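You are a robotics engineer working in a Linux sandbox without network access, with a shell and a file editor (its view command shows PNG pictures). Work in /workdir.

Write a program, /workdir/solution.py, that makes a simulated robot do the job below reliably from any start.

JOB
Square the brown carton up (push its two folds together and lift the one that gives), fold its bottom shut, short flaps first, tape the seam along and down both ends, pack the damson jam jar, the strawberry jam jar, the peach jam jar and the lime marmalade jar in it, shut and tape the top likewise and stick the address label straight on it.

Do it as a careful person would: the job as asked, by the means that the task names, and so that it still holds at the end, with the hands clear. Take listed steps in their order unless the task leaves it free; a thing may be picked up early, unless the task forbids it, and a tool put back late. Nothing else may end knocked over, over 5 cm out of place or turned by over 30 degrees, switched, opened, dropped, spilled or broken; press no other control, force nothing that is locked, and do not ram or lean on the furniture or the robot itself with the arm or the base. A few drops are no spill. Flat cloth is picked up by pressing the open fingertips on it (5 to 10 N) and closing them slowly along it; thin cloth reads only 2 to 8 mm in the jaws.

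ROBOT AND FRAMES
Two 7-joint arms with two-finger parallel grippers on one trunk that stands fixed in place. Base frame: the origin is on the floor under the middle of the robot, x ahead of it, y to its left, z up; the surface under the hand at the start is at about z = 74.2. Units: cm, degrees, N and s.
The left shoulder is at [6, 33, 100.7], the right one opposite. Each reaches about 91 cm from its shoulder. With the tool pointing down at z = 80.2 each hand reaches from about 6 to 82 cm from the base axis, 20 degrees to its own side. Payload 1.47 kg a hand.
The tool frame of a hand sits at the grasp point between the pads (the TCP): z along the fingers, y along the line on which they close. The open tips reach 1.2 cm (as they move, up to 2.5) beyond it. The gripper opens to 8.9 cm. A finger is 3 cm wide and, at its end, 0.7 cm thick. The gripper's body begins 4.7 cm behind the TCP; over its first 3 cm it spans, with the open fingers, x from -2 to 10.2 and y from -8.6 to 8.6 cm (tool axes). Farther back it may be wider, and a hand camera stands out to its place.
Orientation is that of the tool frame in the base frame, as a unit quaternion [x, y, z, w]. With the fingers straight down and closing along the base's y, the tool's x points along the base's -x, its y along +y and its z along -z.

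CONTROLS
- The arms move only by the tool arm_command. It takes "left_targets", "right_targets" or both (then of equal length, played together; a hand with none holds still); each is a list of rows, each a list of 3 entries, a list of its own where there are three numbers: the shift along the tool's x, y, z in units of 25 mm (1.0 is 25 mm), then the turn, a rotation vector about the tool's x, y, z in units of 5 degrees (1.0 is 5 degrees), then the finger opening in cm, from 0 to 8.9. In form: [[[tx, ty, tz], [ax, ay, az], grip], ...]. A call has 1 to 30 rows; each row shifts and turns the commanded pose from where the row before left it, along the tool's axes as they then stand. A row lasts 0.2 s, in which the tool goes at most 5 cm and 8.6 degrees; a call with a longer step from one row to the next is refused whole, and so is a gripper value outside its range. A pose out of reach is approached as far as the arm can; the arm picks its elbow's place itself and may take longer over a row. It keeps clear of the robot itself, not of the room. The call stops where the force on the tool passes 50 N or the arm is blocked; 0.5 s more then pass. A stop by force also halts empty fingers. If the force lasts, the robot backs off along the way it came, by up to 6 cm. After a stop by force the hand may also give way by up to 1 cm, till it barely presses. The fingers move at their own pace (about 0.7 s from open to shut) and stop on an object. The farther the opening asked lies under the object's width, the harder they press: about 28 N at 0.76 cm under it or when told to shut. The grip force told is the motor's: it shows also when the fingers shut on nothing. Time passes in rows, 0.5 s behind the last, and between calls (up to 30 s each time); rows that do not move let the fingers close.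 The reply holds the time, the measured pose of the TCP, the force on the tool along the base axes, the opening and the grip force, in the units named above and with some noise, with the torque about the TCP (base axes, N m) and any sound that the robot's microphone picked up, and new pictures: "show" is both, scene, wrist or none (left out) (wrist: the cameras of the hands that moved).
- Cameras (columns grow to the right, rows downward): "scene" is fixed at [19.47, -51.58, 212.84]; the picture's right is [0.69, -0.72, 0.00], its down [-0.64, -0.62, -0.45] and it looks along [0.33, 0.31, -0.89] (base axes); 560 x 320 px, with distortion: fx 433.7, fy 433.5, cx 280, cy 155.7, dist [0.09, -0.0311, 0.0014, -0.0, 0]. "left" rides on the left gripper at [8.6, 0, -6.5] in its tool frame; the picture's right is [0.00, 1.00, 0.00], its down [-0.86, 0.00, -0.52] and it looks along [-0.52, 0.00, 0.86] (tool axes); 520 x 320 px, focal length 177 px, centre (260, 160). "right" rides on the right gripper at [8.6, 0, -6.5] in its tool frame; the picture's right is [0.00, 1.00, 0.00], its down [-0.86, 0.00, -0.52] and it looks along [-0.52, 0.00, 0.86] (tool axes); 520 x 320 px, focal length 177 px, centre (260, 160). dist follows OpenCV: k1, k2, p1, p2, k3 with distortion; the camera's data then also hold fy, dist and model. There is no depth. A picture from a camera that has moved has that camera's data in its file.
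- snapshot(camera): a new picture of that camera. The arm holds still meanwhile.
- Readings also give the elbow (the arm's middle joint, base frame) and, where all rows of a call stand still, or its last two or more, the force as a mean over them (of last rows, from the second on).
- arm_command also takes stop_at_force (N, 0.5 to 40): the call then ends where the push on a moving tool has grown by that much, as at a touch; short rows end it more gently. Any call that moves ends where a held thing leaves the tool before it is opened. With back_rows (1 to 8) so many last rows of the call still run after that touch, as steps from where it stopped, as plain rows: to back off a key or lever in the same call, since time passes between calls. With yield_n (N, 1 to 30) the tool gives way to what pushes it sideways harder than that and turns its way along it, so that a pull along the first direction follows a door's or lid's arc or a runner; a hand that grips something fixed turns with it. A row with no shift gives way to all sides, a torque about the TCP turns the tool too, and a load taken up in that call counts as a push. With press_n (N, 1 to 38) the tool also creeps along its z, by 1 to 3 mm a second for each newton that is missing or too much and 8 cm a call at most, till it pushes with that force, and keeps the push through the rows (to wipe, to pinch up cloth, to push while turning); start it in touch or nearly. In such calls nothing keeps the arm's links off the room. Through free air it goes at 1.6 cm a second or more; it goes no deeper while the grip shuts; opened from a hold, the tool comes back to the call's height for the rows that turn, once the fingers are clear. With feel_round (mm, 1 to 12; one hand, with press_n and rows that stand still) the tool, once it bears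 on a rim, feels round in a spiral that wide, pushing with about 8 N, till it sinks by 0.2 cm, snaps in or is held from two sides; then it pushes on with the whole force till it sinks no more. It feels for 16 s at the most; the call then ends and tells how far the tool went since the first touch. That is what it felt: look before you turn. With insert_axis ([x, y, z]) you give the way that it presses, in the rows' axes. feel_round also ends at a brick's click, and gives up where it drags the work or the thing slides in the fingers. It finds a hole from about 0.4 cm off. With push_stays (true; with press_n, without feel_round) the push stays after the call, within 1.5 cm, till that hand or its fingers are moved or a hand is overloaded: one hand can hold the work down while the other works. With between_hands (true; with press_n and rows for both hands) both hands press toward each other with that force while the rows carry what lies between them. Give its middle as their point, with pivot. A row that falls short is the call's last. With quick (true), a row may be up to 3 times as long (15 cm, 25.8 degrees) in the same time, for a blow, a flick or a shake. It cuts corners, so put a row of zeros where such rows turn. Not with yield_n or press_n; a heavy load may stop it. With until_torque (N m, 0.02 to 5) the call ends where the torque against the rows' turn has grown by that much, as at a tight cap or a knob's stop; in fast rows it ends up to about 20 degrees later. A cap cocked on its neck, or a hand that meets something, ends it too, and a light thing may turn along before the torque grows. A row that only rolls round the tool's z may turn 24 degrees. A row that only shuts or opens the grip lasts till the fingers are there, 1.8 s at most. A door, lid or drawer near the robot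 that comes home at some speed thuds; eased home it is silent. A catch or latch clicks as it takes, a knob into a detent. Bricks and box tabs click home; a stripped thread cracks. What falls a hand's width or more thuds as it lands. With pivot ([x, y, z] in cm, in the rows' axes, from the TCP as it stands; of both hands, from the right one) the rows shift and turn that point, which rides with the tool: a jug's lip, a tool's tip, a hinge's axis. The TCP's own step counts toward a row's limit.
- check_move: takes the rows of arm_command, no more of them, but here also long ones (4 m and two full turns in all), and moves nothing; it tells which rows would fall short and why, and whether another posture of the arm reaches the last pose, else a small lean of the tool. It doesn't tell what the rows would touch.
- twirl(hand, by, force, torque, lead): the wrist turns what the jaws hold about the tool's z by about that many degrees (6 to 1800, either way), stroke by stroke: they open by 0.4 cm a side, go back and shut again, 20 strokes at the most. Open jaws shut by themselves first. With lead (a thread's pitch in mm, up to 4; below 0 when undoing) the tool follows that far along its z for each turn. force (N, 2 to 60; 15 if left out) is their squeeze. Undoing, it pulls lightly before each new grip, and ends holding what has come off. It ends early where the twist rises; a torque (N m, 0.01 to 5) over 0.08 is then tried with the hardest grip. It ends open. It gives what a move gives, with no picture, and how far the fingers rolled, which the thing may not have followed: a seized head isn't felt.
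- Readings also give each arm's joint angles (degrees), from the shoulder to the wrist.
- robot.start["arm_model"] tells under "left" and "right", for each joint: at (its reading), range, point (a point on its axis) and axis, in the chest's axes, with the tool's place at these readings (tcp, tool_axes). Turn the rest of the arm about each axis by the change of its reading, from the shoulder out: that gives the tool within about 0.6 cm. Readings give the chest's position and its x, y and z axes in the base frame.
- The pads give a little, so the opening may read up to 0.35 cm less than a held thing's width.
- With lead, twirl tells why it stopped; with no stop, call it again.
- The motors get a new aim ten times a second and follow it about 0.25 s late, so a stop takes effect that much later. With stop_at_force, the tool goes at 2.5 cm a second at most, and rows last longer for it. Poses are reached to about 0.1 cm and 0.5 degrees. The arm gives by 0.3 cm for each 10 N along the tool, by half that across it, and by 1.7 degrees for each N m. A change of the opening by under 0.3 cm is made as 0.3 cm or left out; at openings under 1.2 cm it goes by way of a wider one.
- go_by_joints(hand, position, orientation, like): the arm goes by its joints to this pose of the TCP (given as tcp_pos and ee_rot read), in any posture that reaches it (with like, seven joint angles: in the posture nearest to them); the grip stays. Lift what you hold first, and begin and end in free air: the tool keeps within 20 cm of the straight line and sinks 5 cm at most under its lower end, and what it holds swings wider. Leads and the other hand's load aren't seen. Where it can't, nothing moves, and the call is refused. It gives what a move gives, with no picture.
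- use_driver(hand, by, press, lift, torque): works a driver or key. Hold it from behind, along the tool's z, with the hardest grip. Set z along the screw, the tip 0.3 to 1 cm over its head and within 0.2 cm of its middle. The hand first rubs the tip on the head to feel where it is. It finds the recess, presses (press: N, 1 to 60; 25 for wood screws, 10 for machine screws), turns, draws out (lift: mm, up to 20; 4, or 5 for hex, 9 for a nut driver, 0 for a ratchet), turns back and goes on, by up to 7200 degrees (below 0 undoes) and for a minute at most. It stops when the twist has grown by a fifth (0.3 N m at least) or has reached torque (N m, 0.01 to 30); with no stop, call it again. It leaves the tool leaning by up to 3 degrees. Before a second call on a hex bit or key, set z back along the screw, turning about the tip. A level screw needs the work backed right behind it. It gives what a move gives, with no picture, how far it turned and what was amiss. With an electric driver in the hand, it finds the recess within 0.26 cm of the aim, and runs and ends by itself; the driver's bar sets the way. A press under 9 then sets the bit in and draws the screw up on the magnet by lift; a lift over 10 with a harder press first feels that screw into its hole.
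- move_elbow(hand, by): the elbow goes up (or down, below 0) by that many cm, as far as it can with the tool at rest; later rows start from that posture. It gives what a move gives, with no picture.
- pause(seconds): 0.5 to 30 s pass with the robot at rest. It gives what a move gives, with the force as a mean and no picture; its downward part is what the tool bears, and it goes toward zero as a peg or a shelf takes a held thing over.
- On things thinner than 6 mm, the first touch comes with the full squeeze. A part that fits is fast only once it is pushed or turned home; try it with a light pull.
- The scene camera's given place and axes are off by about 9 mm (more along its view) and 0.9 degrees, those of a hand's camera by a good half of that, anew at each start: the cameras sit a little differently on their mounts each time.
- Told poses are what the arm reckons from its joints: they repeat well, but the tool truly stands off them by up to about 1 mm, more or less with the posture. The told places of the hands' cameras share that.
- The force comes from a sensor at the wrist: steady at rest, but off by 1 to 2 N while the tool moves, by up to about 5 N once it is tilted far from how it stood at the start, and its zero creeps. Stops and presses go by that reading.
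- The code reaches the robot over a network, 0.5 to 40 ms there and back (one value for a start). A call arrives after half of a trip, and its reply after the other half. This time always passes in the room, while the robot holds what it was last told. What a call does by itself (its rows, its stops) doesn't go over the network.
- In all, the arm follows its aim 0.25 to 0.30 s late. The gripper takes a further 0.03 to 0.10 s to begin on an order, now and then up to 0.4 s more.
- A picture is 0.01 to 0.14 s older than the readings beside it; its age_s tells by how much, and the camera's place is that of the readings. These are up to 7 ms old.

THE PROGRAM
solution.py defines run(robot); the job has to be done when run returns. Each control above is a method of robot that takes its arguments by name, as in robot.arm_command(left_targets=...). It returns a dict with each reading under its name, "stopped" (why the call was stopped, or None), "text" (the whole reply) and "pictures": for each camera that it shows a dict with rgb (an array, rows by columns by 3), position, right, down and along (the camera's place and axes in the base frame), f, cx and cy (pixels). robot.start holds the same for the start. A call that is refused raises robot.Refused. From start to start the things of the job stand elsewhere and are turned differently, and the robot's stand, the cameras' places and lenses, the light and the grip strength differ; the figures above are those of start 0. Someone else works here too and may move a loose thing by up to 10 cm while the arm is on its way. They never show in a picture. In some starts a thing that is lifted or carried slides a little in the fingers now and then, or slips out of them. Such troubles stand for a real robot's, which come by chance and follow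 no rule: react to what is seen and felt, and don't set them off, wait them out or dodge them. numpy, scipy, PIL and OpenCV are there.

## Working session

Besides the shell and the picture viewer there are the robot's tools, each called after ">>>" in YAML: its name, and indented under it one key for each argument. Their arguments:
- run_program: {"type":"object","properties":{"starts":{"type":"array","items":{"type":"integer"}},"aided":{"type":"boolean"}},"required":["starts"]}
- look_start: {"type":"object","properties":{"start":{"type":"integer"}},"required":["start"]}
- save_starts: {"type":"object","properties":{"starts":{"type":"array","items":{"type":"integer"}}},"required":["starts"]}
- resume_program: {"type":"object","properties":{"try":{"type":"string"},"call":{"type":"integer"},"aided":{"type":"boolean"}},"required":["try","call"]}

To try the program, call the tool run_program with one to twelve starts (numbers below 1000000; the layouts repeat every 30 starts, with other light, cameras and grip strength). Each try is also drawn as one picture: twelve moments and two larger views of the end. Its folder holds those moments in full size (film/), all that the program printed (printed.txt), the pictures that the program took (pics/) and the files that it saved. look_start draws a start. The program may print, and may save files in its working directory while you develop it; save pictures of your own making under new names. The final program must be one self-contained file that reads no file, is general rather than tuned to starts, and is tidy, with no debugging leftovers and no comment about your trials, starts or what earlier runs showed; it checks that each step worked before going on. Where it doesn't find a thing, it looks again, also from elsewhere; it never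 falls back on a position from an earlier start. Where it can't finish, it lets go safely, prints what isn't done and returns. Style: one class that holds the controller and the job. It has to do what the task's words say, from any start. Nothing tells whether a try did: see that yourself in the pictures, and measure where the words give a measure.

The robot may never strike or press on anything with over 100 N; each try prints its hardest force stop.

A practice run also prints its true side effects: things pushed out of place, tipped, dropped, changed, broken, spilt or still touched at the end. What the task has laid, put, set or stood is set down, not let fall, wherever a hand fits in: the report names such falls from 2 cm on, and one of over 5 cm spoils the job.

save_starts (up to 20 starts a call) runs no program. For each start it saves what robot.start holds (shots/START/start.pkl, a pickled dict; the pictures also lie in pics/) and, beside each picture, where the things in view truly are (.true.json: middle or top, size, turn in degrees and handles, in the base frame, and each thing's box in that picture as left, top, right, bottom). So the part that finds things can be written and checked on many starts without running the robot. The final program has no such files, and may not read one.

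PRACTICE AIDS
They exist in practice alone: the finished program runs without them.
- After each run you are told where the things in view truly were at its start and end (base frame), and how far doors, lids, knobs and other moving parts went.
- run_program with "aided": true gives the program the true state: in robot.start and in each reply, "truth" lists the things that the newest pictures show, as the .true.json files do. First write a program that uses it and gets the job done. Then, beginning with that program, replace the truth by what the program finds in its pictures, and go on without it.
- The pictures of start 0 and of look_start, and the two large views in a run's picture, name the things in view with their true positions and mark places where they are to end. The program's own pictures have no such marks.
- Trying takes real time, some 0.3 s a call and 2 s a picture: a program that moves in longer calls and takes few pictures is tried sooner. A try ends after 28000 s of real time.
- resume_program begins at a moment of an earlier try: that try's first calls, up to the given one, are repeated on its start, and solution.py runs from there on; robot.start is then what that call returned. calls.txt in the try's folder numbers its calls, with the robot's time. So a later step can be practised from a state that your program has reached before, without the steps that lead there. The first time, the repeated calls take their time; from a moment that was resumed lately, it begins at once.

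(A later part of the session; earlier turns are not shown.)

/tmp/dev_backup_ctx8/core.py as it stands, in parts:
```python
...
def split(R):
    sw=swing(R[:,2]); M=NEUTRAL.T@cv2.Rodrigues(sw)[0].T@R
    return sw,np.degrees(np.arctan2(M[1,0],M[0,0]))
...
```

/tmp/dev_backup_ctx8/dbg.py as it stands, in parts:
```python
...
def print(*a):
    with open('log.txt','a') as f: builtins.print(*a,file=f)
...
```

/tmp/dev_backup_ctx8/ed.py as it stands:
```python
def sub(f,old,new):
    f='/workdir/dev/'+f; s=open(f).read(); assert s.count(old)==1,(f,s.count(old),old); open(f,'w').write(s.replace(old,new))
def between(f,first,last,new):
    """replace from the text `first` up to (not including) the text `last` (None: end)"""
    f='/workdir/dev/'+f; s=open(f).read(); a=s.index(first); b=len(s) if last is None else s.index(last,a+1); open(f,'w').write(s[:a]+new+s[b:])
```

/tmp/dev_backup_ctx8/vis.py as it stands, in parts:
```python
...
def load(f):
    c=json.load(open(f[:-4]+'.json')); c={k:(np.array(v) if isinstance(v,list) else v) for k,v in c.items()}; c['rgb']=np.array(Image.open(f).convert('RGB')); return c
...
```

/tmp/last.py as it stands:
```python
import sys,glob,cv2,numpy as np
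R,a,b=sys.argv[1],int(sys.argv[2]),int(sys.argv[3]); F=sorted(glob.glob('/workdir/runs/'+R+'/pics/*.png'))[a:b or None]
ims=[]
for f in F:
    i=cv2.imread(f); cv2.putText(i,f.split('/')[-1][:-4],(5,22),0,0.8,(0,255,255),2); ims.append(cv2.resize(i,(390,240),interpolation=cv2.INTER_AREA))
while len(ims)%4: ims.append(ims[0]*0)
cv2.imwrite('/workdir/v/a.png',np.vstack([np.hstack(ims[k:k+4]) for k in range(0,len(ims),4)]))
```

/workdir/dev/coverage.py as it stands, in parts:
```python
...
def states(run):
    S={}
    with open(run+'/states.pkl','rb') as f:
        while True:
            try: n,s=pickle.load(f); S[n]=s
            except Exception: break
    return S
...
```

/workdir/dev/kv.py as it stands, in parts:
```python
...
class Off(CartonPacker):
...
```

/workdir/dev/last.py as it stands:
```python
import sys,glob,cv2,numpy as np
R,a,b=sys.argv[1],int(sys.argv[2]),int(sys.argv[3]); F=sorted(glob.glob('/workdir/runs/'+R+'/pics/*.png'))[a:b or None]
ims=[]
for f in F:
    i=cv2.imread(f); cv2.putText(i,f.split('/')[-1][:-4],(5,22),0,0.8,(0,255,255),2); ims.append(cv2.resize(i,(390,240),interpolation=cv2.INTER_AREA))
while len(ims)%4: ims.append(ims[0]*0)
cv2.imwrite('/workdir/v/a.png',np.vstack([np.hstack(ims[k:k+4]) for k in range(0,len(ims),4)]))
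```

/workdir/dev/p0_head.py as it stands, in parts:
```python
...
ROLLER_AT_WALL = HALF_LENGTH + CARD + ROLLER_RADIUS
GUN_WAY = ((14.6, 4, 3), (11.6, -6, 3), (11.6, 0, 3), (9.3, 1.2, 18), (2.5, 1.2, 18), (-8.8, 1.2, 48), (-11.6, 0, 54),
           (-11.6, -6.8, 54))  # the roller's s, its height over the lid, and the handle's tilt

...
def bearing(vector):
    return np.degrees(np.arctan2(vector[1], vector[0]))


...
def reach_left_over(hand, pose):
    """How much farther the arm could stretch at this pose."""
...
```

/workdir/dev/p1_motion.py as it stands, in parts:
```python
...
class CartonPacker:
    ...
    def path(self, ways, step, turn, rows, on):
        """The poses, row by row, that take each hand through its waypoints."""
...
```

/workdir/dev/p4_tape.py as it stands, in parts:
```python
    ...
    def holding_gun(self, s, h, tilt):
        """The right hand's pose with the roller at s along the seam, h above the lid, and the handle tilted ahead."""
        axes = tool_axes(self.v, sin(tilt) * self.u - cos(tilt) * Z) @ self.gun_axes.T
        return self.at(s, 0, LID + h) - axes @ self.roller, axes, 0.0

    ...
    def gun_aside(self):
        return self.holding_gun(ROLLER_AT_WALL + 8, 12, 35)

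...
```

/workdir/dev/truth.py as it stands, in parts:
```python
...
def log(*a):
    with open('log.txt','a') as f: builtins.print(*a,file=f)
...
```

View /workdir/v/a.png

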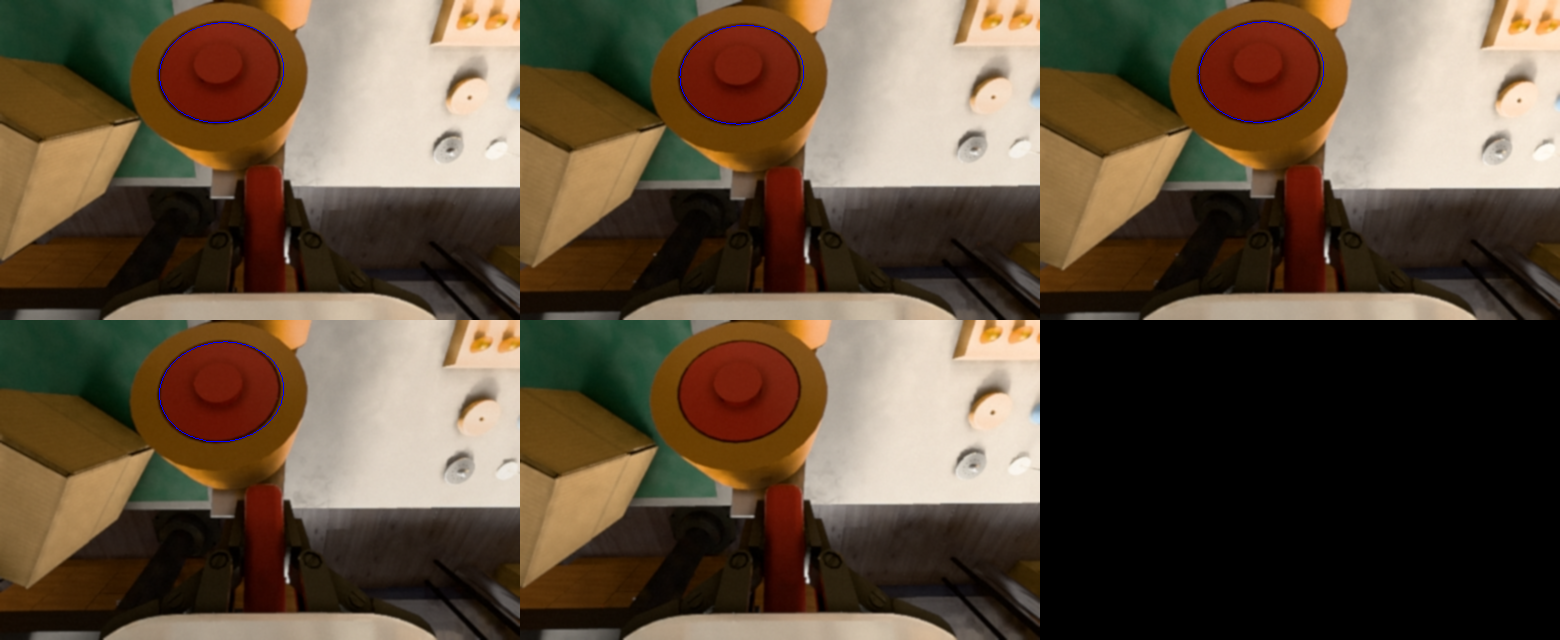

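```bash
cd /workdir && awk '$1>=126 && $1<=170' runs/097_start319/calls.txt | awk '{printf "%s:%s:%s ", $1,$2,substr($4,1,4)}'; echo; echo; awk '$1>=124 && $1<=142' runs/098_start319/calls.txt | awk '{printf "%s:%s:%s ", $1,$2,substr($4,1,4)}'; echo; grep -E "carton fit|true|elbow|gun level" runs/098_start319/log.txt | sed -n '8,22p' | cut -c1-220; for n in 111 146 524; do ls runs/097_start319/pics/$n* 2>/dev/null | head -1; done; cat runs/097_start319/pics/146_right.json;echo; cat runs/097_start319/pics/524_right.json; echo; cat runs/097_start319/pics/542_right.json; ls runs/097_start319
```

```text
126:257.2:arm_ 127:259.5:arm_ 128:260.7:arm_ 129:263.4:arm_ 130:263.5:snap 131:270.4:arm_ 132:272.2:arm_ 133:279.0:arm_ 134:280.9:arm_ 135:282.7:arm_ 136:283.9:arm_ 137:286.0:arm_ 138:287.1:arm_ 139:288.9:go_b 140:290.9:arm_ 141:290.9:snap 142:294.1:arm_ 143:294.1:snap 144:295.3:arm_ 145:297.1:go_b 146:299.2:arm_ 147:299.2:snap 148:300.4:arm_ 149:301.9:go_b 150:303.6:arm_ 151:303.6:snap 152:305.1:arm_ 153:307.6:arm_ 154:308.8:arm_ 155:310.9:arm_ 156:310.9:snap 157:317.9:arm_ 158:319.1:arm_ 159:325.1:arm_ 160:327.6:arm_ 161:329.4:arm_ 162:331.4:arm_ 163:333.4:arm_ 164:334.3:arm_ 165:336.0:go_b 166:337.9:arm_ 167:338.0:snap 168:340.9:arm_ 169:340.9:snap 170:342.0:arm_ 

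124:252.4:snap 125:253.6:arm_ 126:255.0:go_b 127:257.6:arm_ 128:257.6:snap 129:259.0:arm_ 130:261.4:arm_ 131:262.5:arm_ 132:264.7:arm_ 133:264.7:snap 134:272.6:arm_ 135:273.9:arm_ 136:278.6:go_b 137:278.6:snap 138:281.3:arm_ 139:282.5:arm_ 140:283.6:arm_ 141:284.6:arm_ 142:285.6:arm_ 
54 carton fit flat [ 71.88 -18.86 -88.44   0.     0.     0.     0.  ] 0.8
74 carton fit on flaps [ 68.03 -15.1  -89.07  -0.33  -0.11  -0.04  -0.04] 0.97
      true [67.8,-15.5,85.8] -89.2 wall 89.4
74 carton fit lying [ 67.94 -14.97 -88.73   0.12  -0.16   0.     0.18] 0.61
74 carton fit lying [ 67.94 -14.98 -88.87  -0.09  -0.16   0.     0.16] 0.61
74 carton fit lying [ 67.93 -14.96 -89.39  -0.1   -0.15   0.     0.14] 0.61
81 carton fit on flaps [ 68.86 -20.03 -41.91  -5.57  -0.03  -0.     0.01] 0.98
      true [68.8,-20.3,85.8] -42.8 wall 85.6
95 carton fit on flaps [ 67.61 -19.2  -40.5    0.93  61.35  -3.23  -0.2 ] 0.92
95 carton fit on flaps [ 67.61 -19.2  -40.5    0.93  61.35  -3.23  -0.2 ] 0.92
95 carton fit on flaps [ 68.68 -17.69 -30.25  -9.49  39.77  82.54  58.11] 0.77
      true [67.7,-19.3,85.8] -41.0 wall 92.4
120 carton fit on flaps [ 67.41 -18.64 -37.42  -0.09  90.    90.    90.  ] 0.98
      true [67.5,-19.0,86.0] -38.2 wall 89.8
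132 gun level L[-4.8,-0.3,5.8] F[0.9,-0.7,15.7] w3.6 [65,37,-23,92,82,4,-67] R[23.1,-25.9,10.9] F[0.2,-0.4,-4.0] w2.2 [-17,32,-1,70,3,67,-19]
runs/097_start319/pics/146_right.json
runs/097_start319/pics/524_right.json
{"position": [72.29, -28.02, 113.82], "right": [0.7429, -0.6091, -0.2777], "down": [-0.6, -0.7898, 0.1272], "along": [-0.2967, 0.0722, -0.9522], "f": 177.4, "cx": 260.0, "cy": 160.0, "age_s": 0.11}
{"position": [71.87, -26.9, 113.77], "right": [0.7716, -0.5735, -0.2754], "down": [-0.5623, -0.8172, 0.1263], "along": [-0.2975, 0.0574, -0.953], "f": 177.4, "cx": 260.0, "cy": 160.0, "age_s": 0.104}
{"position": [75.06, -37.31, 113.33], "right": [-0.8015, 0.5944, -0.0662], "down": [0.123, 0.2722, 0.9543], "along": [0.5853, 0.7567, -0.2913], "f": 177.4, "cx": 260.0, "cy": 160.0, "age_s": 0.1}calls.txt
film
film.png
pics
printed.txt
solution.py
```

```bash
cd /workdir && cat > solution.py <<'E'
def run(robot):
    print(robot.start['text'][:1100])
E
```

```text
(no output)
```

>>> resume_program:
  try: "097_start319"
  call: 131

```text
start 319: the program ran to its end; ended at 270 s after 0 calls; force stops 0; side effects: jam carton back bottom is still touched; jam carton front bottom is still touched; jp gun is still touched; picture: runs/099_start319/film.png
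truly, at the start (base frame, cm): brown carton middle [66.7, -11.9, 74.4], turned -89.0 degrees; damson jam jar middle [65.0, 21.2, 77.1], turned 55.0 degrees; brown carton inside top [62.8, -12.0, 81.5], turned -89.0 degrees; strawberry jam jar middle [65.4, 10.8, 77.1], turned 173.0 degrees; peach jam jar middle [74.9, 24.1, 77.1], turned 25.0 degrees; lime marmalade jar middle [74.5, 10.0, 77.1], turned 81.0 degrees; address label middle [86.0, 13.0, 81.5], turned -90.0 degrees; brown carton left bottom flap middle [58.9, -9.0, 75.0], turned to 0.0 degrees (shut 90.0, open 0.0); brown carton front bottom flap middle [58.6, -12.0, 74.4], turned to 0.0 degrees (shut 90.0, open 0.0); brown carton back bottom flap middle [58.8, -26.0, 75.3], turned to 0.0 degrees (shut 90.0, open 0.0); brown carton left wall middle [66.7, -8.9, 75.0], turned to 2.0 degrees (shut 90.0, open 0.0); brown carton back wall middle [66.9, -25.9, 75.3], turned to 178.0 degrees (shut 90.0, open 0.0); brown carton left top flap middle [74.4, -8.8, 75.0], turned to 0.0 degrees (shut 90.0, open 0.0); brown carton front top flap middle [74.9, -11.8, 74.4], turned to 0.0 degrees (shut 90.0, open 0.0); brown carton back top flap middle [75.0, -25.8, 75.3], turned to 0.0 degrees (shut 90.0, open 0.0)
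truly, at the end (base frame, cm): brown carton middle [64.2, -25.5, 85.8], turned -37.0 degrees; damson jam jar middle [65.0, 21.2, 77.1], turned 55.0 degrees; brown carton inside top [68.5, -19.7, 89.8], turned -37.0 degrees; strawberry jam jar middle [65.4, 10.8, 77.1], turned 173.0 degrees; peach jam jar middle [74.9, 24.1, 77.1], turned 25.0 degrees; lime marmalade jar middle [74.5, 10.0, 77.1], turned 81.0 degrees; address label middle [86.0, 13.0, 81.5], turned -90.0 degrees; brown carton left bottom flap middle [63.2, -15.8, 90.0], turned to 90.0 degrees (shut 90.0, open 0.0); brown carton front bottom flap middle [66.3, -22.6, 90.4], turned to 90.3 degrees (shut 90.0, open 0.0); brown carton left wall middle [60.4, -13.6, 85.8], turned to 89.5 degrees (shut 90.0, open 0.0); red tape gun middle [83.2, -29.7, 110.9], turned -49.0 degrees; brown carton back bottom flap middle [70.7, -16.9, 90.4], turned to 90.3 degrees (shut 90.0, open 0.0); brown carton back wall middle [72.9, -14.0, 85.8], turned to 90.5 degrees (shut 90.0, open 0.0); brown carton right bottom flap middle [73.8, -23.7, 90.0], turned to 90.0 degrees (shut 90.0, open 0.0); brown carton left top flap middle [60.4, -13.6, 78.1], turned to -0.0 degrees (shut 90.0, open 0.0); brown carton front top flap middle [64.2, -25.4, 77.7], turned to 0.9 degrees (shut 90.0, open 0.0)
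truly, parts that move: brown carton left bottom flap turns from 90 (shut) to 0 (open) degrees: 0 at the start, 0 to 100.9 on the way, 90 at the end; brown carton front bottom flap turns from 90 (shut) to 0 (open) degrees: 0 at the start, -1.5 to 90.3 on the way, 90.3 at the end; brown carton back bottom flap turns from 90 (shut) to 0 (open) degrees: 0 at the start, -1.5 to 90.3 on the way, 90.3 at the end; brown carton left wall turns from 90 (shut) to 0 (open) degrees: 2 at the start, 2 to 135 on the way, 89.5 at the end; brown carton back wall turns from 90 (shut) to 0 (open) degrees: 178 at the start, 45 to 178 on the way, 90.5 at the end; brown carton left top flap turns from 90 (shut) to 0 (open) degrees: 0 at the start, 0 to 0 on the way, -0 at the end; brown carton front top flap turns from 90 (shut) to 0 (open) degrees: 0 at the start, -0.5 to 1.3 on the way, 0.9 at the end; brown carton back top flap turns from 90 (shut) to 0 (open) degrees: 0 at the start, -0.1 to 1.3 on the way, 0.8 at the end
clock: 270.4
left_tcp_pos: [62.96, -15.85, 93.11]
left_ee_rot: [0.848, -0.299, 0.413, 0.146]
left_contact_force: [1.4, -1.4, 16.9]
left_torque: [-0.1, -0.29, 0.06]
left_gripper_width: 3.64
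left_finger_force: 1.1
left_joint angles: [59.5, 39.0, -15.6, 91.0, 69.2, -0.4, -56.4]
left_elbow: [18.59, 14.39, 120.3]
right_tcp_pos: [80.88, -27.69, 115.84]
right_ee_rot: [-0.46, 0.809, 0.055, 0.362]
right_contact_force: [-0.5, -0.3, -4.1]
right_torque: [0.15, 0.09, 0.02]
right_gripper_width: 2.21
right_finger_force: 28.4
right_joint angles: [-1.7, 36.1, -2.5, 51.5, 32.6, 61.7, 109.7]
right_elbow: [27.51, -33.91, 121.31]
right joints allow a turn about the tool's z of: [70.0, -300.0]
chest position: [-0.01, 0.01, 100.7]
chest axes: [[1.0, 0.0, 0.0002], [0.0, 1.0, 0.0], [-0.0002, 0.0, 1.0]]
```

>>> resume_program:
  try: "097_start319"
  call: 132

```text
start 319: the program ran to its end; ended at 272 s after 0 calls; force stops 0; side effects: jam carton back bottom is still touched; jam carton front bottom is still touched; jp gun is still touched; picture: runs/100_start319/film.png
truly, at the start (base frame, cm): brown carton middle [66.7, -11.9, 74.4], turned -89.0 degrees; damson jam jar middle [65.0, 21.2, 77.1], turned 55.0 degrees; brown carton inside top [62.8, -12.0, 81.5], turned -89.0 degrees; strawberry jam jar middle [65.4, 10.8, 77.1], turned 173.0 degrees; peach jam jar middle [74.9, 24.1, 77.1], turned 25.0 degrees; lime marmalade jar middle [74.5, 10.0, 77.1], turned 81.0 degrees; address label middle [86.0, 13.0, 81.5], turned -90.0 degrees; brown carton left bottom flap middle [58.9, -9.0, 75.0], turned to 0.0 degrees (shut 90.0, open 0.0); brown carton front bottom flap middle [58.6, -12.0, 74.4], turned to 0.0 degrees (shut 90.0, open 0.0); brown carton back bottom flap middle [58.8, -26.0, 75.3], turned to 0.0 degrees (shut 90.0, open 0.0); brown carton left wall middle [66.7, -8.9, 75.0], turned to 2.0 degrees (shut 90.0, open 0.0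); brown carton back wall middle [66.9, -25.9, 75.3], turned to 178.0 degrees (shut 90.0, open 0.0); brown carton left top flap middle [74.4, -8.8, 75.0], turned to 0.0 degrees (shut 90.0, open 0.0); brown carton front top flap middle [74.9, -11.8, 74.4], turned to 0.0 degrees (shut 90.0, open 0.0); brown carton back top flap middle [75.0, -25.8, 75.3], turned to 0.0 degrees (shut 90.0, open 0.0)
truly, at the end (base frame, cm): brown carton middle [64.2, -25.5, 85.8], turned -37.0 degrees; damson jam jar middle [65.0, 21.2, 77.1], turned 55.0 degrees; brown carton inside top [68.5, -19.7, 89.8], turned -37.0 degrees; strawberry jam jar middle [65.4, 10.8, 77.1], turned 173.0 degrees; peach jam jar middle [74.9, 24.1, 77.1], turned 25.0 degrees; lime marmalade jar middle [74.5, 10.0, 77.1], turned 81.0 degrees; address label middle [86.0, 13.0, 81.5], turned -90.0 degrees; brown carton left bottom flap middle [63.2, -15.8, 90.0], turned to 90.0 degrees (shut 90.0, open 0.0); brown carton front bottom flap middle [66.3, -22.6, 90.4], turned to 90.3 degrees (shut 90.0, open 0.0); brown carton left wall middle [60.4, -13.6, 85.8], turned to 89.5 degrees (shut 90.0, open 0.0); red tape gun middle [83.6, -30.1, 109.3], turned -62.0 degrees; brown carton back bottom flap middle [70.7, -16.9, 90.4], turned to 90.3 degrees (shut 90.0, open 0.0); brown carton back wall middle [72.9, -14.0, 85.8], turned to 90.5 degrees (shut 90.0, open 0.0); brown carton right bottom flap middle [73.8, -23.7, 90.0], turned to 90.0 degrees (shut 90.0, open 0.0); brown carton left top flap middle [60.4, -13.6, 78.1], turned to -0.0 degrees (shut 90.0, open 0.0); brown carton right wall middle [76.7, -25.9, 85.9], turned to 89.5 degrees (shut 90.0, open 0.0)
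truly, parts that move: brown carton left bottom flap turns from 90 (shut) to 0 (open) degrees: 0 at the start, 0 to 90 on the way, 90 at the end; brown carton front bottom flap turns from 90 (shut) to 0 (open) degrees: 0 at the start, 0 to 90.3 on the way, 90.3 at the end; brown carton back bottom flap turns from 90 (shut) to 0 (open) degrees: 0 at the start, 0 to 90.3 on the way, 90.3 at the end; brown carton left wall turns from 90 (shut) to 0 (open) degrees: 2 at the start, 2 to 89.5 on the way, 89.5 at the end; brown carton back wall turns from 90 (shut) to 0 (open) degrees: 178 at the start, 90.5 to 178 on the way, 90.5 at the end; brown carton left top flap turns from 90 (shut) to 0 (open) degrees: 0 at the start, 0 to 0 on the way, -0 at the end; brown carton front top flap turns from 90 (shut) to 0 (open) degrees: 0 at the start, 0 to 0.9 on the way, 0.9 at the end; brown carton back top flap turns from 90 (shut) to 0 (open) degrees: 0 at the start, 0 to 0 on the way, 0 at the end
clock: 272.2
left_tcp_pos: [62.96, -15.85, 93.11]
left_ee_rot: [0.848, -0.3, 0.412, 0.146]
left_contact_force: [1.5, -1.6, 17.0]
left_torque: [-0.08, -0.29, 0.07]
left_gripper_width: 3.64
left_finger_force: 1.1
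left_joint angles: [59.5, 39.0, -15.6, 91.0, 69.2, -0.4, -56.4]
left_elbow: [18.59, 14.49, 120.3]
right_tcp_pos: [81.7, -28.45, 114.64]
right_ee_rot: [-0.443, 0.824, 0.104, 0.336]
right_contact_force: [-0.2, -0.1, -4.7]
right_torque: [0.15, 0.02, 0.02]
right_gripper_width: 2.21
right_finger_force: 28.4
right_joint angles: [-5.5, 54.9, -0.2, 19.5, 31.7, 78.7, 119.2]
right_elbow: [32.91, -35.61, 113.31]
right hand out of reach, approached as far as the arm can: row 2 (row 2: the arm is stretched; short by 1.0 cm and 4.0 degrees)
right joints allow a turn about the tool's z of: [50.0, -300.0]
chest position: [-0.01, 0.01, 100.7]
chest axes: [[1.0, 0.0, 0.0002], [0.0, 1.0, 0.0], [-0.0002, 0.0, 1.0]]
```

```bash
cd /workdir && cat > /tmp/reach.py <<'E'
exec(open('/workdir/dev/kv.py').read())
rows=[]
for R in sorted(glob.glob('runs/0[89]*_start*')):
    if not os.path.exists(R+'/log.txt') or not os.path.exists(R+'/states.pkl'): continue
    ns={int(l.split()[0]) for l in open(R+'/log.txt') if ' elbow [' in l}
    with open(R+'/states.pkl','rb') as f:
        while True:
            try: n,s=pickle.load(f)
            except Exception: break
            if n in ns:
                ns.discard(n); o=Off(); o.__dict__.update(s)
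                rows.append((R[5:],o.stance,o.middle[:2].round(1),round(bearing(o.u)),np.array([reach_left_over('right',p) for p in [o.gun_aside()]+[o.holding_gun(*w) for w in GUN_WAY]]).round(1)))
rows.sort(key=lambda r:r[-1].min())
for r in rows[:8]: print(*r)
print(len(rows)); print(np.percentile([r[-1] for r in rows],[0,5,50],axis=0))
E
python3 /tmp/reach.py
```

```text
098_start319 on flaps [ 67.4 -18.6] -37 [ 9.2  0.2  6.3  4.2 12.8 17.3 33.3 35.5 37.1]
090_start259 on flaps [ 67.4 -18.4] -37 [ 9.5  0.3  6.5  4.3 13.  17.5 33.7 35.9 37.6]
098_start319 upright [ 68.3 -19.8] -41 [12.4  3.2  8.4  6.9 15.4 19.9 34.  35.3 35.6]
093_start262 on flaps [ 63.5 -20.7] -39 [13.1  3.9 10.4  8.1 16.8 21.2 36.9 38.9 40.9]
083_start202 on flaps [ 64.  -20.1] -37 [13.2  4.3 10.7  8.5 17.2 21.9 38.7 41.  42.8]
090_start253 on flaps [ 63.1 -21.3] -41 [13.3  4.3 10.9  8.4 17.  21.2 36.1 37.7 39.8]
090_start265 on flaps [ 61.  -17.1] -36 [13.7  4.4 11.1  8.6 17.2 21.3 35.8 37.3 39.5]
096_start292 on flaps [ 63.7 -20.5] -40 [13.5  4.4 11.   8.6 17.2 21.5 36.8 38.5 40.6]
173
[[ 9.2   0.2   6.3   4.2  12.8  17.3  33.3  35.3  35.6 ]
 [13.76  4.66 11.06  8.72 17.26 21.86 36.86 38.62 39.66]
 [16.9   8.1  14.7  12.3  20.8  25.   39.6  40.9  42.4 ]]
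```

```bash
cd /workdir && python3 - <<'E'
exec(open('dev/ed.py').read())
sub('p0_head.py','''GUN_WAY = ((14.6, 4, 3), (11.6, -6, 3), (11.6, 0, 3), (9.3, 1.2, 18), (2.5, 1.2, 18), (-8.8, 1.2, 48), (-11.6, 0, 54),
           (-11.6, -6.8, 54))''','''GUN_WAY = ((14.4, 3, 12), (11.6, -6, 3), (11.6, 0, 3), (9.3, 1.2, 18), (2.5, 1.2, 18), (-8.8, 1.2, 48), (-11.6, 0, 54),
           (-11.6, -6.8, 54))''')
E
python3 /tmp/reach.py | sed -n '1,2p;10,12p'; cp dev/final_097.py solution.py
```

```text
098_start319 on flaps [ 67.4 -18.6] -37 [ 9.2  5.3  6.3  4.2 12.8 17.3 33.3 35.5 37.1]
090_start259 on flaps [ 67.4 -18.4] -37 [ 9.5  5.5  6.5  4.3 13.  17.5 33.7 35.9 37.6]
[[ 9.2   5.3   6.3   4.2  12.8  17.3  33.3  35.3  35.6 ]
 [13.76  9.86 11.06  8.72 17.26 21.86 36.86 38.62 39.66]
 [16.9  13.3  14.7  12.3  20.8  25.   39.6  40.9  42.4 ]]
```

>>> save_starts:
  starts: [1061,1062,1063,1064,1065,1066,1067,1068,1069,1070,1071,1072,1073,1074,1075,1076,1077,1078,1079,1080]

```text
shots/1061: start.pkl, pics/000_scene.true.json, pics/000_right.true.json, pics/000_left.true.json
shots/1062: start.pkl, pics/000_scene.true.json, pics/000_right.true.json, pics/000_left.true.json
shots/1063: start.pkl, pics/000_scene.true.json, pics/000_right.true.json, pics/000_left.true.json
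shots/1064: start.pkl, pics/000_scene.true.json, pics/000_right.true.json, pics/000_left.true.json
shots/1065: start.pkl, pics/000_scene.true.json, pics/000_right.true.json, pics/000_left.true.json
shots/1066: start.pkl, pics/000_scene.true.json, pics/000_right.true.json, pics/000_left.true.json
shots/1067: start.pkl, pics/000_scene.true.json, pics/000_right.true.json, pics/000_left.true.json
shots/1068: start.pkl, pics/000_scene.true.json, pics/000_right.true.json, pics/000_left.true.json
shots/1069: start.pkl, pics/000_scene.true.json, pics/000_right.true.json, pics/000_left.true.json
shots/1070: start.pkl, pics/000_scene.true.json, pics/000_right.true.json, pics/000_left.true.json
shots/1071: start.pkl, pics/000_scene.true.json, pics/000_right.true.json, pics/000_left.true.json
shots/1072: start.pkl, pics/000_scene.true.json, pics/000_right.true.json, pics/000_left.true.json
shots/1073: start.pkl, pics/000_scene.true.json, pics/000_right.true.json, pics/000_left.true.json
shots/1074: start.pkl, pics/000_scene.true.json, pics/000_right.true.json, pics/000_left.true.json
shots/1075: start.pkl, pics/000_scene.true.json, pics/000_right.true.json, pics/000_left.true.json
shots/1076: start.pkl, pics/000_scene.true.json, pics/000_right.true.json, pics/000_left.true.json
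shots/1077: start.pkl, pics/000_scene.true.json, pics/000_right.true.json, pics/000_left.true.json
shots/1078: start.pkl, pics/000_scene.true.json, pics/000_right.true.json, pics/000_left.true.json
shots/1079: start.pkl, pics/000_scene.true.json, pics/000_right.true.json, pics/000_left.true.json
shots/1080: start.pkl, pics/000_scene.true.json, pics/000_right.true.json, pics/000_left.true.json
```

>>> save_starts:
  starts: [1081,1082,1083,1084,1085,1086,1087,1088,1089,1090,1091,1092,1093,1094,1095,1096,1097,1098,1099,1100]

```text
shots/1081: start.pkl, pics/000_scene.true.json, pics/000_right.true.json, pics/000_left.true.json
shots/1082: start.pkl, pics/000_scene.true.json, pics/000_right.true.json, pics/000_left.true.json
shots/1083: start.pkl, pics/000_scene.true.json, pics/000_right.true.json, pics/000_left.true.json
shots/1084: start.pkl, pics/000_scene.true.json, pics/000_right.true.json, pics/000_left.true.json
shots/1085: start.pkl, pics/000_scene.true.json, pics/000_right.true.json, pics/000_left.true.json
shots/1086: start.pkl, pics/000_scene.true.json, pics/000_right.true.json, pics/000_left.true.json
shots/1087: start.pkl, pics/000_scene.true.json, pics/000_right.true.json, pics/000_left.true.json
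shots/1088: start.pkl, pics/000_scene.true.json, pics/000_right.true.json, pics/000_left.true.json
shots/1089: start.pkl, pics/000_scene.true.json, pics/000_right.true.json, pics/000_left.true.json
shots/1090: start.pkl, pics/000_scene.true.json, pics/000_right.true.json, pics/000_left.true.json
shots/1091: start.pkl, pics/000_scene.true.json, pics/000_right.true.json, pics/000_left.true.json
shots/1092: start.pkl, pics/000_scene.true.json, pics/000_right.true.json, pics/000_left.true.json
shots/1093: start.pkl, pics/000_scene.true.json, pics/000_right.true.json, pics/000_left.true.json
shots/1094: start.pkl, pics/000_scene.true.json, pics/000_right.true.json, pics/000_left.true.json
shots/1095: start.pkl, pics/000_scene.true.json, pics/000_right.true.json, pics/000_left.true.json
shots/1096: start.pkl, pics/000_scene.true.json, pics/000_right.true.json, pics/000_left.true.json
shots/1097: start.pkl, pics/000_scene.true.json, pics/000_right.true.json, pics/000_left.true.json
shots/1098: start.pkl, pics/000_scene.true.json, pics/000_right.true.json, pics/000_left.true.json
shots/1099: start.pkl, pics/000_scene.true.json, pics/000_right.true.json, pics/000_left.true.json
shots/1100: start.pkl, pics/000_scene.true.json, pics/000_right.true.json, pics/000_left.true.json
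```

>>> save_starts:
  starts: [1101,1102,1103,1104,1105,1106,1107,1108,1109,1110,1111,1112,1113,1114,1115,1116,1117,1118,1119,1120]

```text
shots/1101: start.pkl, pics/000_scene.true.json, pics/000_right.true.json, pics/000_left.true.json
shots/1102: start.pkl, pics/000_scene.true.json, pics/000_right.true.json, pics/000_left.true.json
shots/1103: start.pkl, pics/000_scene.true.json, pics/000_right.true.json, pics/000_left.true.json
shots/1104: start.pkl, pics/000_scene.true.json, pics/000_right.true.json, pics/000_left.true.json
shots/1105: start.pkl, pics/000_scene.true.json, pics/000_right.true.json, pics/000_left.true.json
shots/1106: start.pkl, pics/000_scene.true.json, pics/000_right.true.json, pics/000_left.true.json
shots/1107: start.pkl, pics/000_scene.true.json, pics/000_right.true.json, pics/000_left.true.json
shots/1108: start.pkl, pics/000_scene.true.json, pics/000_right.true.json, pics/000_left.true.json
shots/1109: start.pkl, pics/000_scene.true.json, pics/000_right.true.json, pics/000_left.true.json
shots/1110: start.pkl, pics/000_scene.true.json, pics/000_right.true.json, pics/000_left.true.json
shots/1111: start.pkl, pics/000_scene.true.json, pics/000_right.true.json, pics/000_left.true.json
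shots/1112: start.pkl, pics/000_scene.true.json, pics/000_right.true.json, pics/000_left.true.json
shots/1113: start.pkl, pics/000_scene.true.json, pics/000_right.true.json, pics/000_left.true.json
shots/1114: start.pkl, pics/000_scene.true.json, pics/000_right.true.json, pics/000_left.true.json
shots/1115: start.pkl, pics/000_scene.true.json, pics/000_right.true.json, pics/000_left.true.json
shots/1116: start.pkl, pics/000_scene.true.json, pics/000_right.true.json, pics/000_left.true.json
shots/1117: start.pkl, pics/000_scene.true.json, pics/000_right.true.json, pics/000_left.true.json
shots/1118: start.pkl, pics/000_scene.true.json, pics/000_right.true.json, pics/000_left.true.json
shots/1119: start.pkl, pics/000_scene.true.json, pics/000_right.true.json, pics/000_left.true.json
shots/1120: start.pkl, pics/000_scene.true.json, pics/000_right.true.json, pics/000_left.true.json
```

>>> save_starts:
  starts: [1121,1122,1123,1124,1125,1126,1127,1128,1129,1130,1131,1132,1133,1134,1135,1136,1137,1138,1139,1140]

```text
shots/1121: start.pkl, pics/000_scene.true.json, pics/000_right.true.json, pics/000_left.true.json
shots/1122: start.pkl, pics/000_scene.true.json, pics/000_right.true.json, pics/000_left.true.json
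shots/1123: start.pkl, pics/000_scene.true.json, pics/000_right.true.json, pics/000_left.true.json
shots/1124: start.pkl, pics/000_scene.true.json, pics/000_right.true.json, pics/000_left.true.json
shots/1125: start.pkl, pics/000_scene.true.json, pics/000_right.true.json, pics/000_left.true.json
shots/1126: start.pkl, pics/000_scene.true.json, pics/000_right.true.json, pics/000_left.true.json
shots/1127: start.pkl, pics/000_scene.true.json, pics/000_right.true.json, pics/000_left.true.json
shots/1128: start.pkl, pics/000_scene.true.json, pics/000_right.true.json, pics/000_left.true.json
shots/1129: start.pkl, pics/000_scene.true.json, pics/000_right.true.json, pics/000_left.true.json
shots/1130: start.pkl, pics/000_scene.true.json, pics/000_right.true.json, pics/000_left.true.json
shots/1131: start.pkl, pics/000_scene.true.json, pics/000_right.true.json, pics/000_left.true.json
shots/1132: start.pkl, pics/000_scene.true.json, pics/000_right.true.json, pics/000_left.true.json
shots/1133: start.pkl, pics/000_scene.true.json, pics/000_right.true.json, pics/000_left.true.json
shots/1134: start.pkl, pics/000_scene.true.json, pics/000_right.true.json, pics/000_left.true.json
shots/1135: start.pkl, pics/000_scene.true.json, pics/000_right.true.json, pics/000_left.true.json
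shots/1136: start.pkl, pics/000_scene.true.json, pics/000_right.true.json, pics/000_left.true.json
shots/1137: start.pkl, pics/000_scene.true.json, pics/000_right.true.json, pics/000_left.true.json
shots/1138: start.pkl, pics/000_scene.true.json, pics/000_right.true.json, pics/000_left.true.json
shots/1139: start.pkl, pics/000_scene.true.json, pics/000_right.true.json, pics/000_left.true.json
shots/1140: start.pkl, pics/000_scene.true.json, pics/000_right.true.json, pics/000_left.true.json
```

>>> save_starts:
  starts: [1141,1142,1143,1144,1145,1146,1147,1148,1149,1150,1151,1152,1153,1154,1155,1156,1157,1158,1159,1160]

```text
shots/1141: start.pkl, pics/000_scene.true.json, pics/000_right.true.json, pics/000_left.true.json
shots/1142: start.pkl, pics/000_scene.true.json, pics/000_right.true.json, pics/000_left.true.json
shots/1143: start.pkl, pics/000_scene.true.json, pics/000_right.true.json, pics/000_left.true.json
shots/1144: start.pkl, pics/000_scene.true.json, pics/000_right.true.json, pics/000_left.true.json
shots/1145: start.pkl, pics/000_scene.true.json, pics/000_right.true.json, pics/000_left.true.json
shots/1146: start.pkl, pics/000_scene.true.json, pics/000_right.true.json, pics/000_left.true.json
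shots/1147: start.pkl, pics/000_scene.true.json, pics/000_right.true.json, pics/000_left.true.json
shots/1148: start.pkl, pics/000_scene.true.json, pics/000_right.true.json, pics/000_left.true.json
shots/1149: start.pkl, pics/000_scene.true.json, pics/000_right.true.json, pics/000_left.true.json
shots/1150: start.pkl, pics/000_scene.true.json, pics/000_right.true.json, pics/000_left.true.json
shots/1151: start.pkl, pics/000_scene.true.json, pics/000_right.true.json, pics/000_left.true.json
shots/1152: start.pkl, pics/000_scene.true.json, pics/000_right.true.json, pics/000_left.true.json
shots/1153: start.pkl, pics/000_scene.true.json, pics/000_right.true.json, pics/000_left.true.json
shots/1154: start.pkl, pics/000_scene.true.json, pics/000_right.true.json, pics/000_left.true.json
shots/1155: start.pkl, pics/000_scene.true.json, pics/000_right.true.json, pics/000_left.true.json
shots/1156: start.pkl, pics/000_scene.true.json, pics/000_right.true.json, pics/000_left.true.json
shots/1157: start.pkl, pics/000_scene.true.json, pics/000_right.true.json, pics/000_left.true.json
shots/1158: start.pkl, pics/000_scene.true.json, pics/000_right.true.json, pics/000_left.true.json
shots/1159: start.pkl, pics/000_scene.true.json, pics/000_right.true.json, pics/000_left.true.json
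shots/1160: start.pkl, pics/000_scene.true.json, pics/000_right.true.json, pics/000_left.true.json
```

>>> save_starts:
  starts: [1161,1162,1163,1164,1165,1166,1167,1168,1169,1170,1171,1172,1173,1174,1175,1176,1177,1178,1179,1180]

```text
shots/1161: start.pkl, pics/000_scene.true.json, pics/000_right.true.json, pics/000_left.true.json
shots/1162: start.pkl, pics/000_scene.true.json, pics/000_right.true.json, pics/000_left.true.json
shots/1163: start.pkl, pics/000_scene.true.json, pics/000_right.true.json, pics/000_left.true.json
shots/1164: start.pkl, pics/000_scene.true.json, pics/000_right.true.json, pics/000_left.true.json
shots/1165: start.pkl, pics/000_scene.true.json, pics/000_right.true.json, pics/000_left.true.json
shots/1166: start.pkl, pics/000_scene.true.json, pics/000_right.true.json, pics/000_left.true.json
shots/1167: start.pkl, pics/000_scene.true.json, pics/000_right.true.json, pics/000_left.true.json
shots/1168: start.pkl, pics/000_scene.true.json, pics/000_right.true.json, pics/000_left.true.json
shots/1169: start.pkl, pics/000_scene.true.json, pics/000_right.true.json, pics/000_left.true.json
shots/1170: start.pkl, pics/000_scene.true.json, pics/000_right.true.json, pics/000_left.true.json
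shots/1171: start.pkl, pics/000_scene.true.json, pics/000_right.true.json, pics/000_left.true.json
shots/1172: start.pkl, pics/000_scene.true.json, pics/000_right.true.json, pics/000_left.true.json
shots/1173: start.pkl, pics/000_scene.true.json, pics/000_right.true.json, pics/000_left.true.json
shots/1174: start.pkl, pics/000_scene.true.json, pics/000_right.true.json, pics/000_left.true.json
shots/1175: start.pkl, pics/000_scene.true.json, pics/000_right.true.json, pics/000_left.true.json
shots/1176: start.pkl, pics/000_scene.true.json, pics/000_right.true.json, pics/000_left.true.json
shots/1177: start.pkl, pics/000_scene.true.json, pics/000_right.true.json, pics/000_left.true.json
shots/1178: start.pkl, pics/000_scene.true.json, pics/000_right.true.json, pics/000_left.true.json
shots/1179: start.pkl, pics/000_scene.true.json, pics/000_right.true.json, pics/000_left.true.json
shots/1180: start.pkl, pics/000_scene.true.json, pics/000_right.true.json, pics/000_left.true.json
```

>>> save_starts:
  starts: [1181,1182,1183,1184,1185,1186,1187,1188,1189,1190,1191,1192,1193,1194,1195,1196,1197,1198,1199,1200]

```text
shots/1181: start.pkl, pics/000_scene.true.json, pics/000_right.true.json, pics/000_left.true.json
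shots/1182: start.pkl, pics/000_scene.true.json, pics/000_right.true.json, pics/000_left.true.json
shots/1183: start.pkl, pics/000_scene.true.json, pics/000_right.true.json, pics/000_left.true.json
shots/1184: start.pkl, pics/000_scene.true.json, pics/000_right.true.json, pics/000_left.true.json
shots/1185: start.pkl, pics/000_scene.true.json, pics/000_right.true.json, pics/000_left.true.json
shots/1186: start.pkl, pics/000_scene.true.json, pics/000_right.true.json, pics/000_left.true.json
shots/1187: start.pkl, pics/000_scene.true.json, pics/000_right.true.json, pics/000_left.true.json
shots/1188: start.pkl, pics/000_scene.true.json, pics/000_right.true.json, pics/000_left.true.json
shots/1189: start.pkl, pics/000_scene.true.json, pics/000_right.true.json, pics/000_left.true.json
shots/1190: start.pkl, pics/000_scene.true.json, pics/000_right.true.json, pics/000_left.true.json
shots/1191: start.pkl, pics/000_scene.true.json, pics/000_right.true.json, pics/000_left.true.json
shots/1192: start.pkl, pics/000_scene.true.json, pics/000_right.true.json, pics/000_left.true.json
shots/1193: start.pkl, pics/000_scene.true.json, pics/000_right.true.json, pics/000_left.true.json
shots/1194: start.pkl, pics/000_scene.true.json, pics/000_right.true.json, pics/000_left.true.json
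shots/1195: start.pkl, pics/000_scene.true.json, pics/000_right.true.json, pics/000_left.true.json
shots/1196: start.pkl, pics/000_scene.true.json, pics/000_right.true.json, pics/000_left.true.json
shots/1197: start.pkl, pics/000_scene.true.json, pics/000_right.true.json, pics/000_left.true.json
shots/1198: start.pkl, pics/000_scene.true.json, pics/000_right.true.json, pics/000_left.true.json
shots/1199: start.pkl, pics/000_scene.true.json, pics/000_right.true.json, pics/000_left.true.json
shots/1200: start.pkl, pics/000_scene.true.json, pics/000_right.true.json, pics/000_left.true.json
```

>>> save_starts:
  starts: [1201,1202,1203,1204,1205,1206,1207,1208,1209,1210,1211,1212,1213,1214,1215,1216,1217,1218,1219,1220]

```text
shots/1201: start.pkl, pics/000_scene.true.json, pics/000_right.true.json, pics/000_left.true.json
shots/1202: start.pkl, pics/000_scene.true.json, pics/000_right.true.json, pics/000_left.true.json
shots/1203: start.pkl, pics/000_scene.true.json, pics/000_right.true.json, pics/000_left.true.json
shots/1204: start.pkl, pics/000_scene.true.json, pics/000_right.true.json, pics/000_left.true.json
shots/1205: start.pkl, pics/000_scene.true.json, pics/000_right.true.json, pics/000_left.true.json
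shots/1206: start.pkl, pics/000_scene.true.json, pics/000_right.true.json, pics/000_left.true.json
shots/1207: start.pkl, pics/000_scene.true.json, pics/000_right.true.json, pics/000_left.true.json
shots/1208: start.pkl, pics/000_scene.true.json, pics/000_right.true.json, pics/000_left.true.json
shots/1209: start.pkl, pics/000_scene.true.json, pics/000_right.true.json, pics/000_left.true.json
shots/1210: start.pkl, pics/000_scene.true.json, pics/000_right.true.json, pics/000_left.true.json
shots/1211: start.pkl, pics/000_scene.true.json, pics/000_right.true.json, pics/000_left.true.json
shots/1212: start.pkl, pics/000_scene.true.json, pics/000_right.true.json, pics/000_left.true.json
shots/1213: start.pkl, pics/000_scene.true.json, pics/000_right.true.json, pics/000_left.true.json
shots/1214: start.pkl, pics/000_scene.true.json, pics/000_right.true.json, pics/000_left.true.json
shots/1215: start.pkl, pics/000_scene.true.json, pics/000_right.true.json, pics/000_left.true.json
shots/1216: start.pkl, pics/000_scene.true.json, pics/000_right.true.json, pics/000_left.true.json
shots/1217: start.pkl, pics/000_scene.true.json, pics/000_right.true.json, pics/000_left.true.json
shots/1218: start.pkl, pics/000_scene.true.json, pics/000_right.true.json, pics/000_left.true.json
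shots/1219: start.pkl, pics/000_scene.true.json, pics/000_right.true.json, pics/000_left.true.json
shots/1220: start.pkl, pics/000_scene.true.json, pics/000_right.true.json, pics/000_left.true.json
```

>>> save_starts:
  starts: [1221,1222,1223,1224,1225,1226,1227,1228,1229,1230,1231,1232,1233,1234,1235,1236,1237,1238,1239,1240]

```text
shots/1221: start.pkl, pics/000_scene.true.json, pics/000_right.true.json, pics/000_left.true.json
shots/1222: start.pkl, pics/000_scene.true.json, pics/000_right.true.json, pics/000_left.true.json
shots/1223: start.pkl, pics/000_scene.true.json, pics/000_right.true.json, pics/000_left.true.json
shots/1224: start.pkl, pics/000_scene.true.json, pics/000_right.true.json, pics/000_left.true.json
shots/1225: start.pkl, pics/000_scene.true.json, pics/000_right.true.json, pics/000_left.true.json
shots/1226: start.pkl, pics/000_scene.true.json, pics/000_right.true.json, pics/000_left.true.json
shots/1227: start.pkl, pics/000_scene.true.json, pics/000_right.true.json, pics/000_left.true.json
shots/1228: start.pkl, pics/000_scene.true.json, pics/000_right.true.json, pics/000_left.true.json
shots/1229: start.pkl, pics/000_scene.true.json, pics/000_right.true.json, pics/000_left.true.json
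shots/1230: start.pkl, pics/000_scene.true.json, pics/000_right.true.json, pics/000_left.true.json
shots/1231: start.pkl, pics/000_scene.true.json, pics/000_right.true.json, pics/000_left.true.json
shots/1232: start.pkl, pics/000_scene.true.json, pics/000_right.true.json, pics/000_left.true.json
shots/1233: start.pkl, pics/000_scene.true.json, pics/000_right.true.json, pics/000_left.true.json
shots/1234: start.pkl, pics/000_scene.true.json, pics/000_right.true.json, pics/000_left.true.json
shots/1235: start.pkl, pics/000_scene.true.json, pics/000_right.true.json, pics/000_left.true.json
shots/1236: start.pkl, pics/000_scene.true.json, pics/000_right.true.json, pics/000_left.true.json
shots/1237: start.pkl, pics/000_scene.true.json, pics/000_right.true.json, pics/000_left.true.json
shots/1238: start.pkl, pics/000_scene.true.json, pics/000_right.true.json, pics/000_left.true.json
shots/1239: start.pkl, pics/000_scene.true.json, pics/000_right.true.json, pics/000_left.true.json
shots/1240: start.pkl, pics/000_scene.true.json, pics/000_right.true.json, pics/000_left.true.json
```

>>> save_starts:
  starts: [1241,1242,1243,1244,1245,1246,1247,1248,1249,1250,1251,1252,1253,1254,1255,1256,1257,1258,1259,1260]

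```text
shots/1241: start.pkl, pics/000_scene.true.json, pics/000_right.true.json, pics/000_left.true.json
shots/1242: start.pkl, pics/000_scene.true.json, pics/000_right.true.json, pics/000_left.true.json
shots/1243: start.pkl, pics/000_scene.true.json, pics/000_right.true.json, pics/000_left.true.json
shots/1244: start.pkl, pics/000_scene.true.json, pics/000_right.true.json, pics/000_left.true.json
shots/1245: start.pkl, pics/000_scene.true.json, pics/000_right.true.json, pics/000_left.true.json
shots/1246: start.pkl, pics/000_scene.true.json, pics/000_right.true.json, pics/000_left.true.json
shots/1247: start.pkl, pics/000_scene.true.json, pics/000_right.true.json, pics/000_left.true.json
shots/1248: start.pkl, pics/000_scene.true.json, pics/000_right.true.json, pics/000_left.true.json
shots/1249: start.pkl, pics/000_scene.true.json, pics/000_right.true.json, pics/000_left.true.json
shots/1250: start.pkl, pics/000_scene.true.json, pics/000_right.true.json, pics/000_left.true.json
shots/1251: start.pkl, pics/000_scene.true.json, pics/000_right.true.json, pics/000_left.true.json
shots/1252: start.pkl, pics/000_scene.true.json, pics/000_right.true.json, pics/000_left.true.json
shots/1253: start.pkl, pics/000_scene.true.json, pics/000_right.true.json, pics/000_left.true.json
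shots/1254: start.pkl, pics/000_scene.true.json, pics/000_right.true.json, pics/000_left.true.json
shots/1255: start.pkl, pics/000_scene.true.json, pics/000_right.true.json, pics/000_left.true.json
shots/1256: start.pkl, pics/000_scene.true.json, pics/000_right.true.json, pics/000_left.true.json
shots/1257: start.pkl, pics/000_scene.true.json, pics/000_right.true.json, pics/000_left.true.json
shots/1258: start.pkl, pics/000_scene.true.json, pics/000_right.true.json, pics/000_left.true.json
shots/1259: start.pkl, pics/000_scene.true.json, pics/000_right.true.json, pics/000_left.true.json
shots/1260: start.pkl, pics/000_scene.true.json, pics/000_right.true.json, pics/000_left.true.json
```

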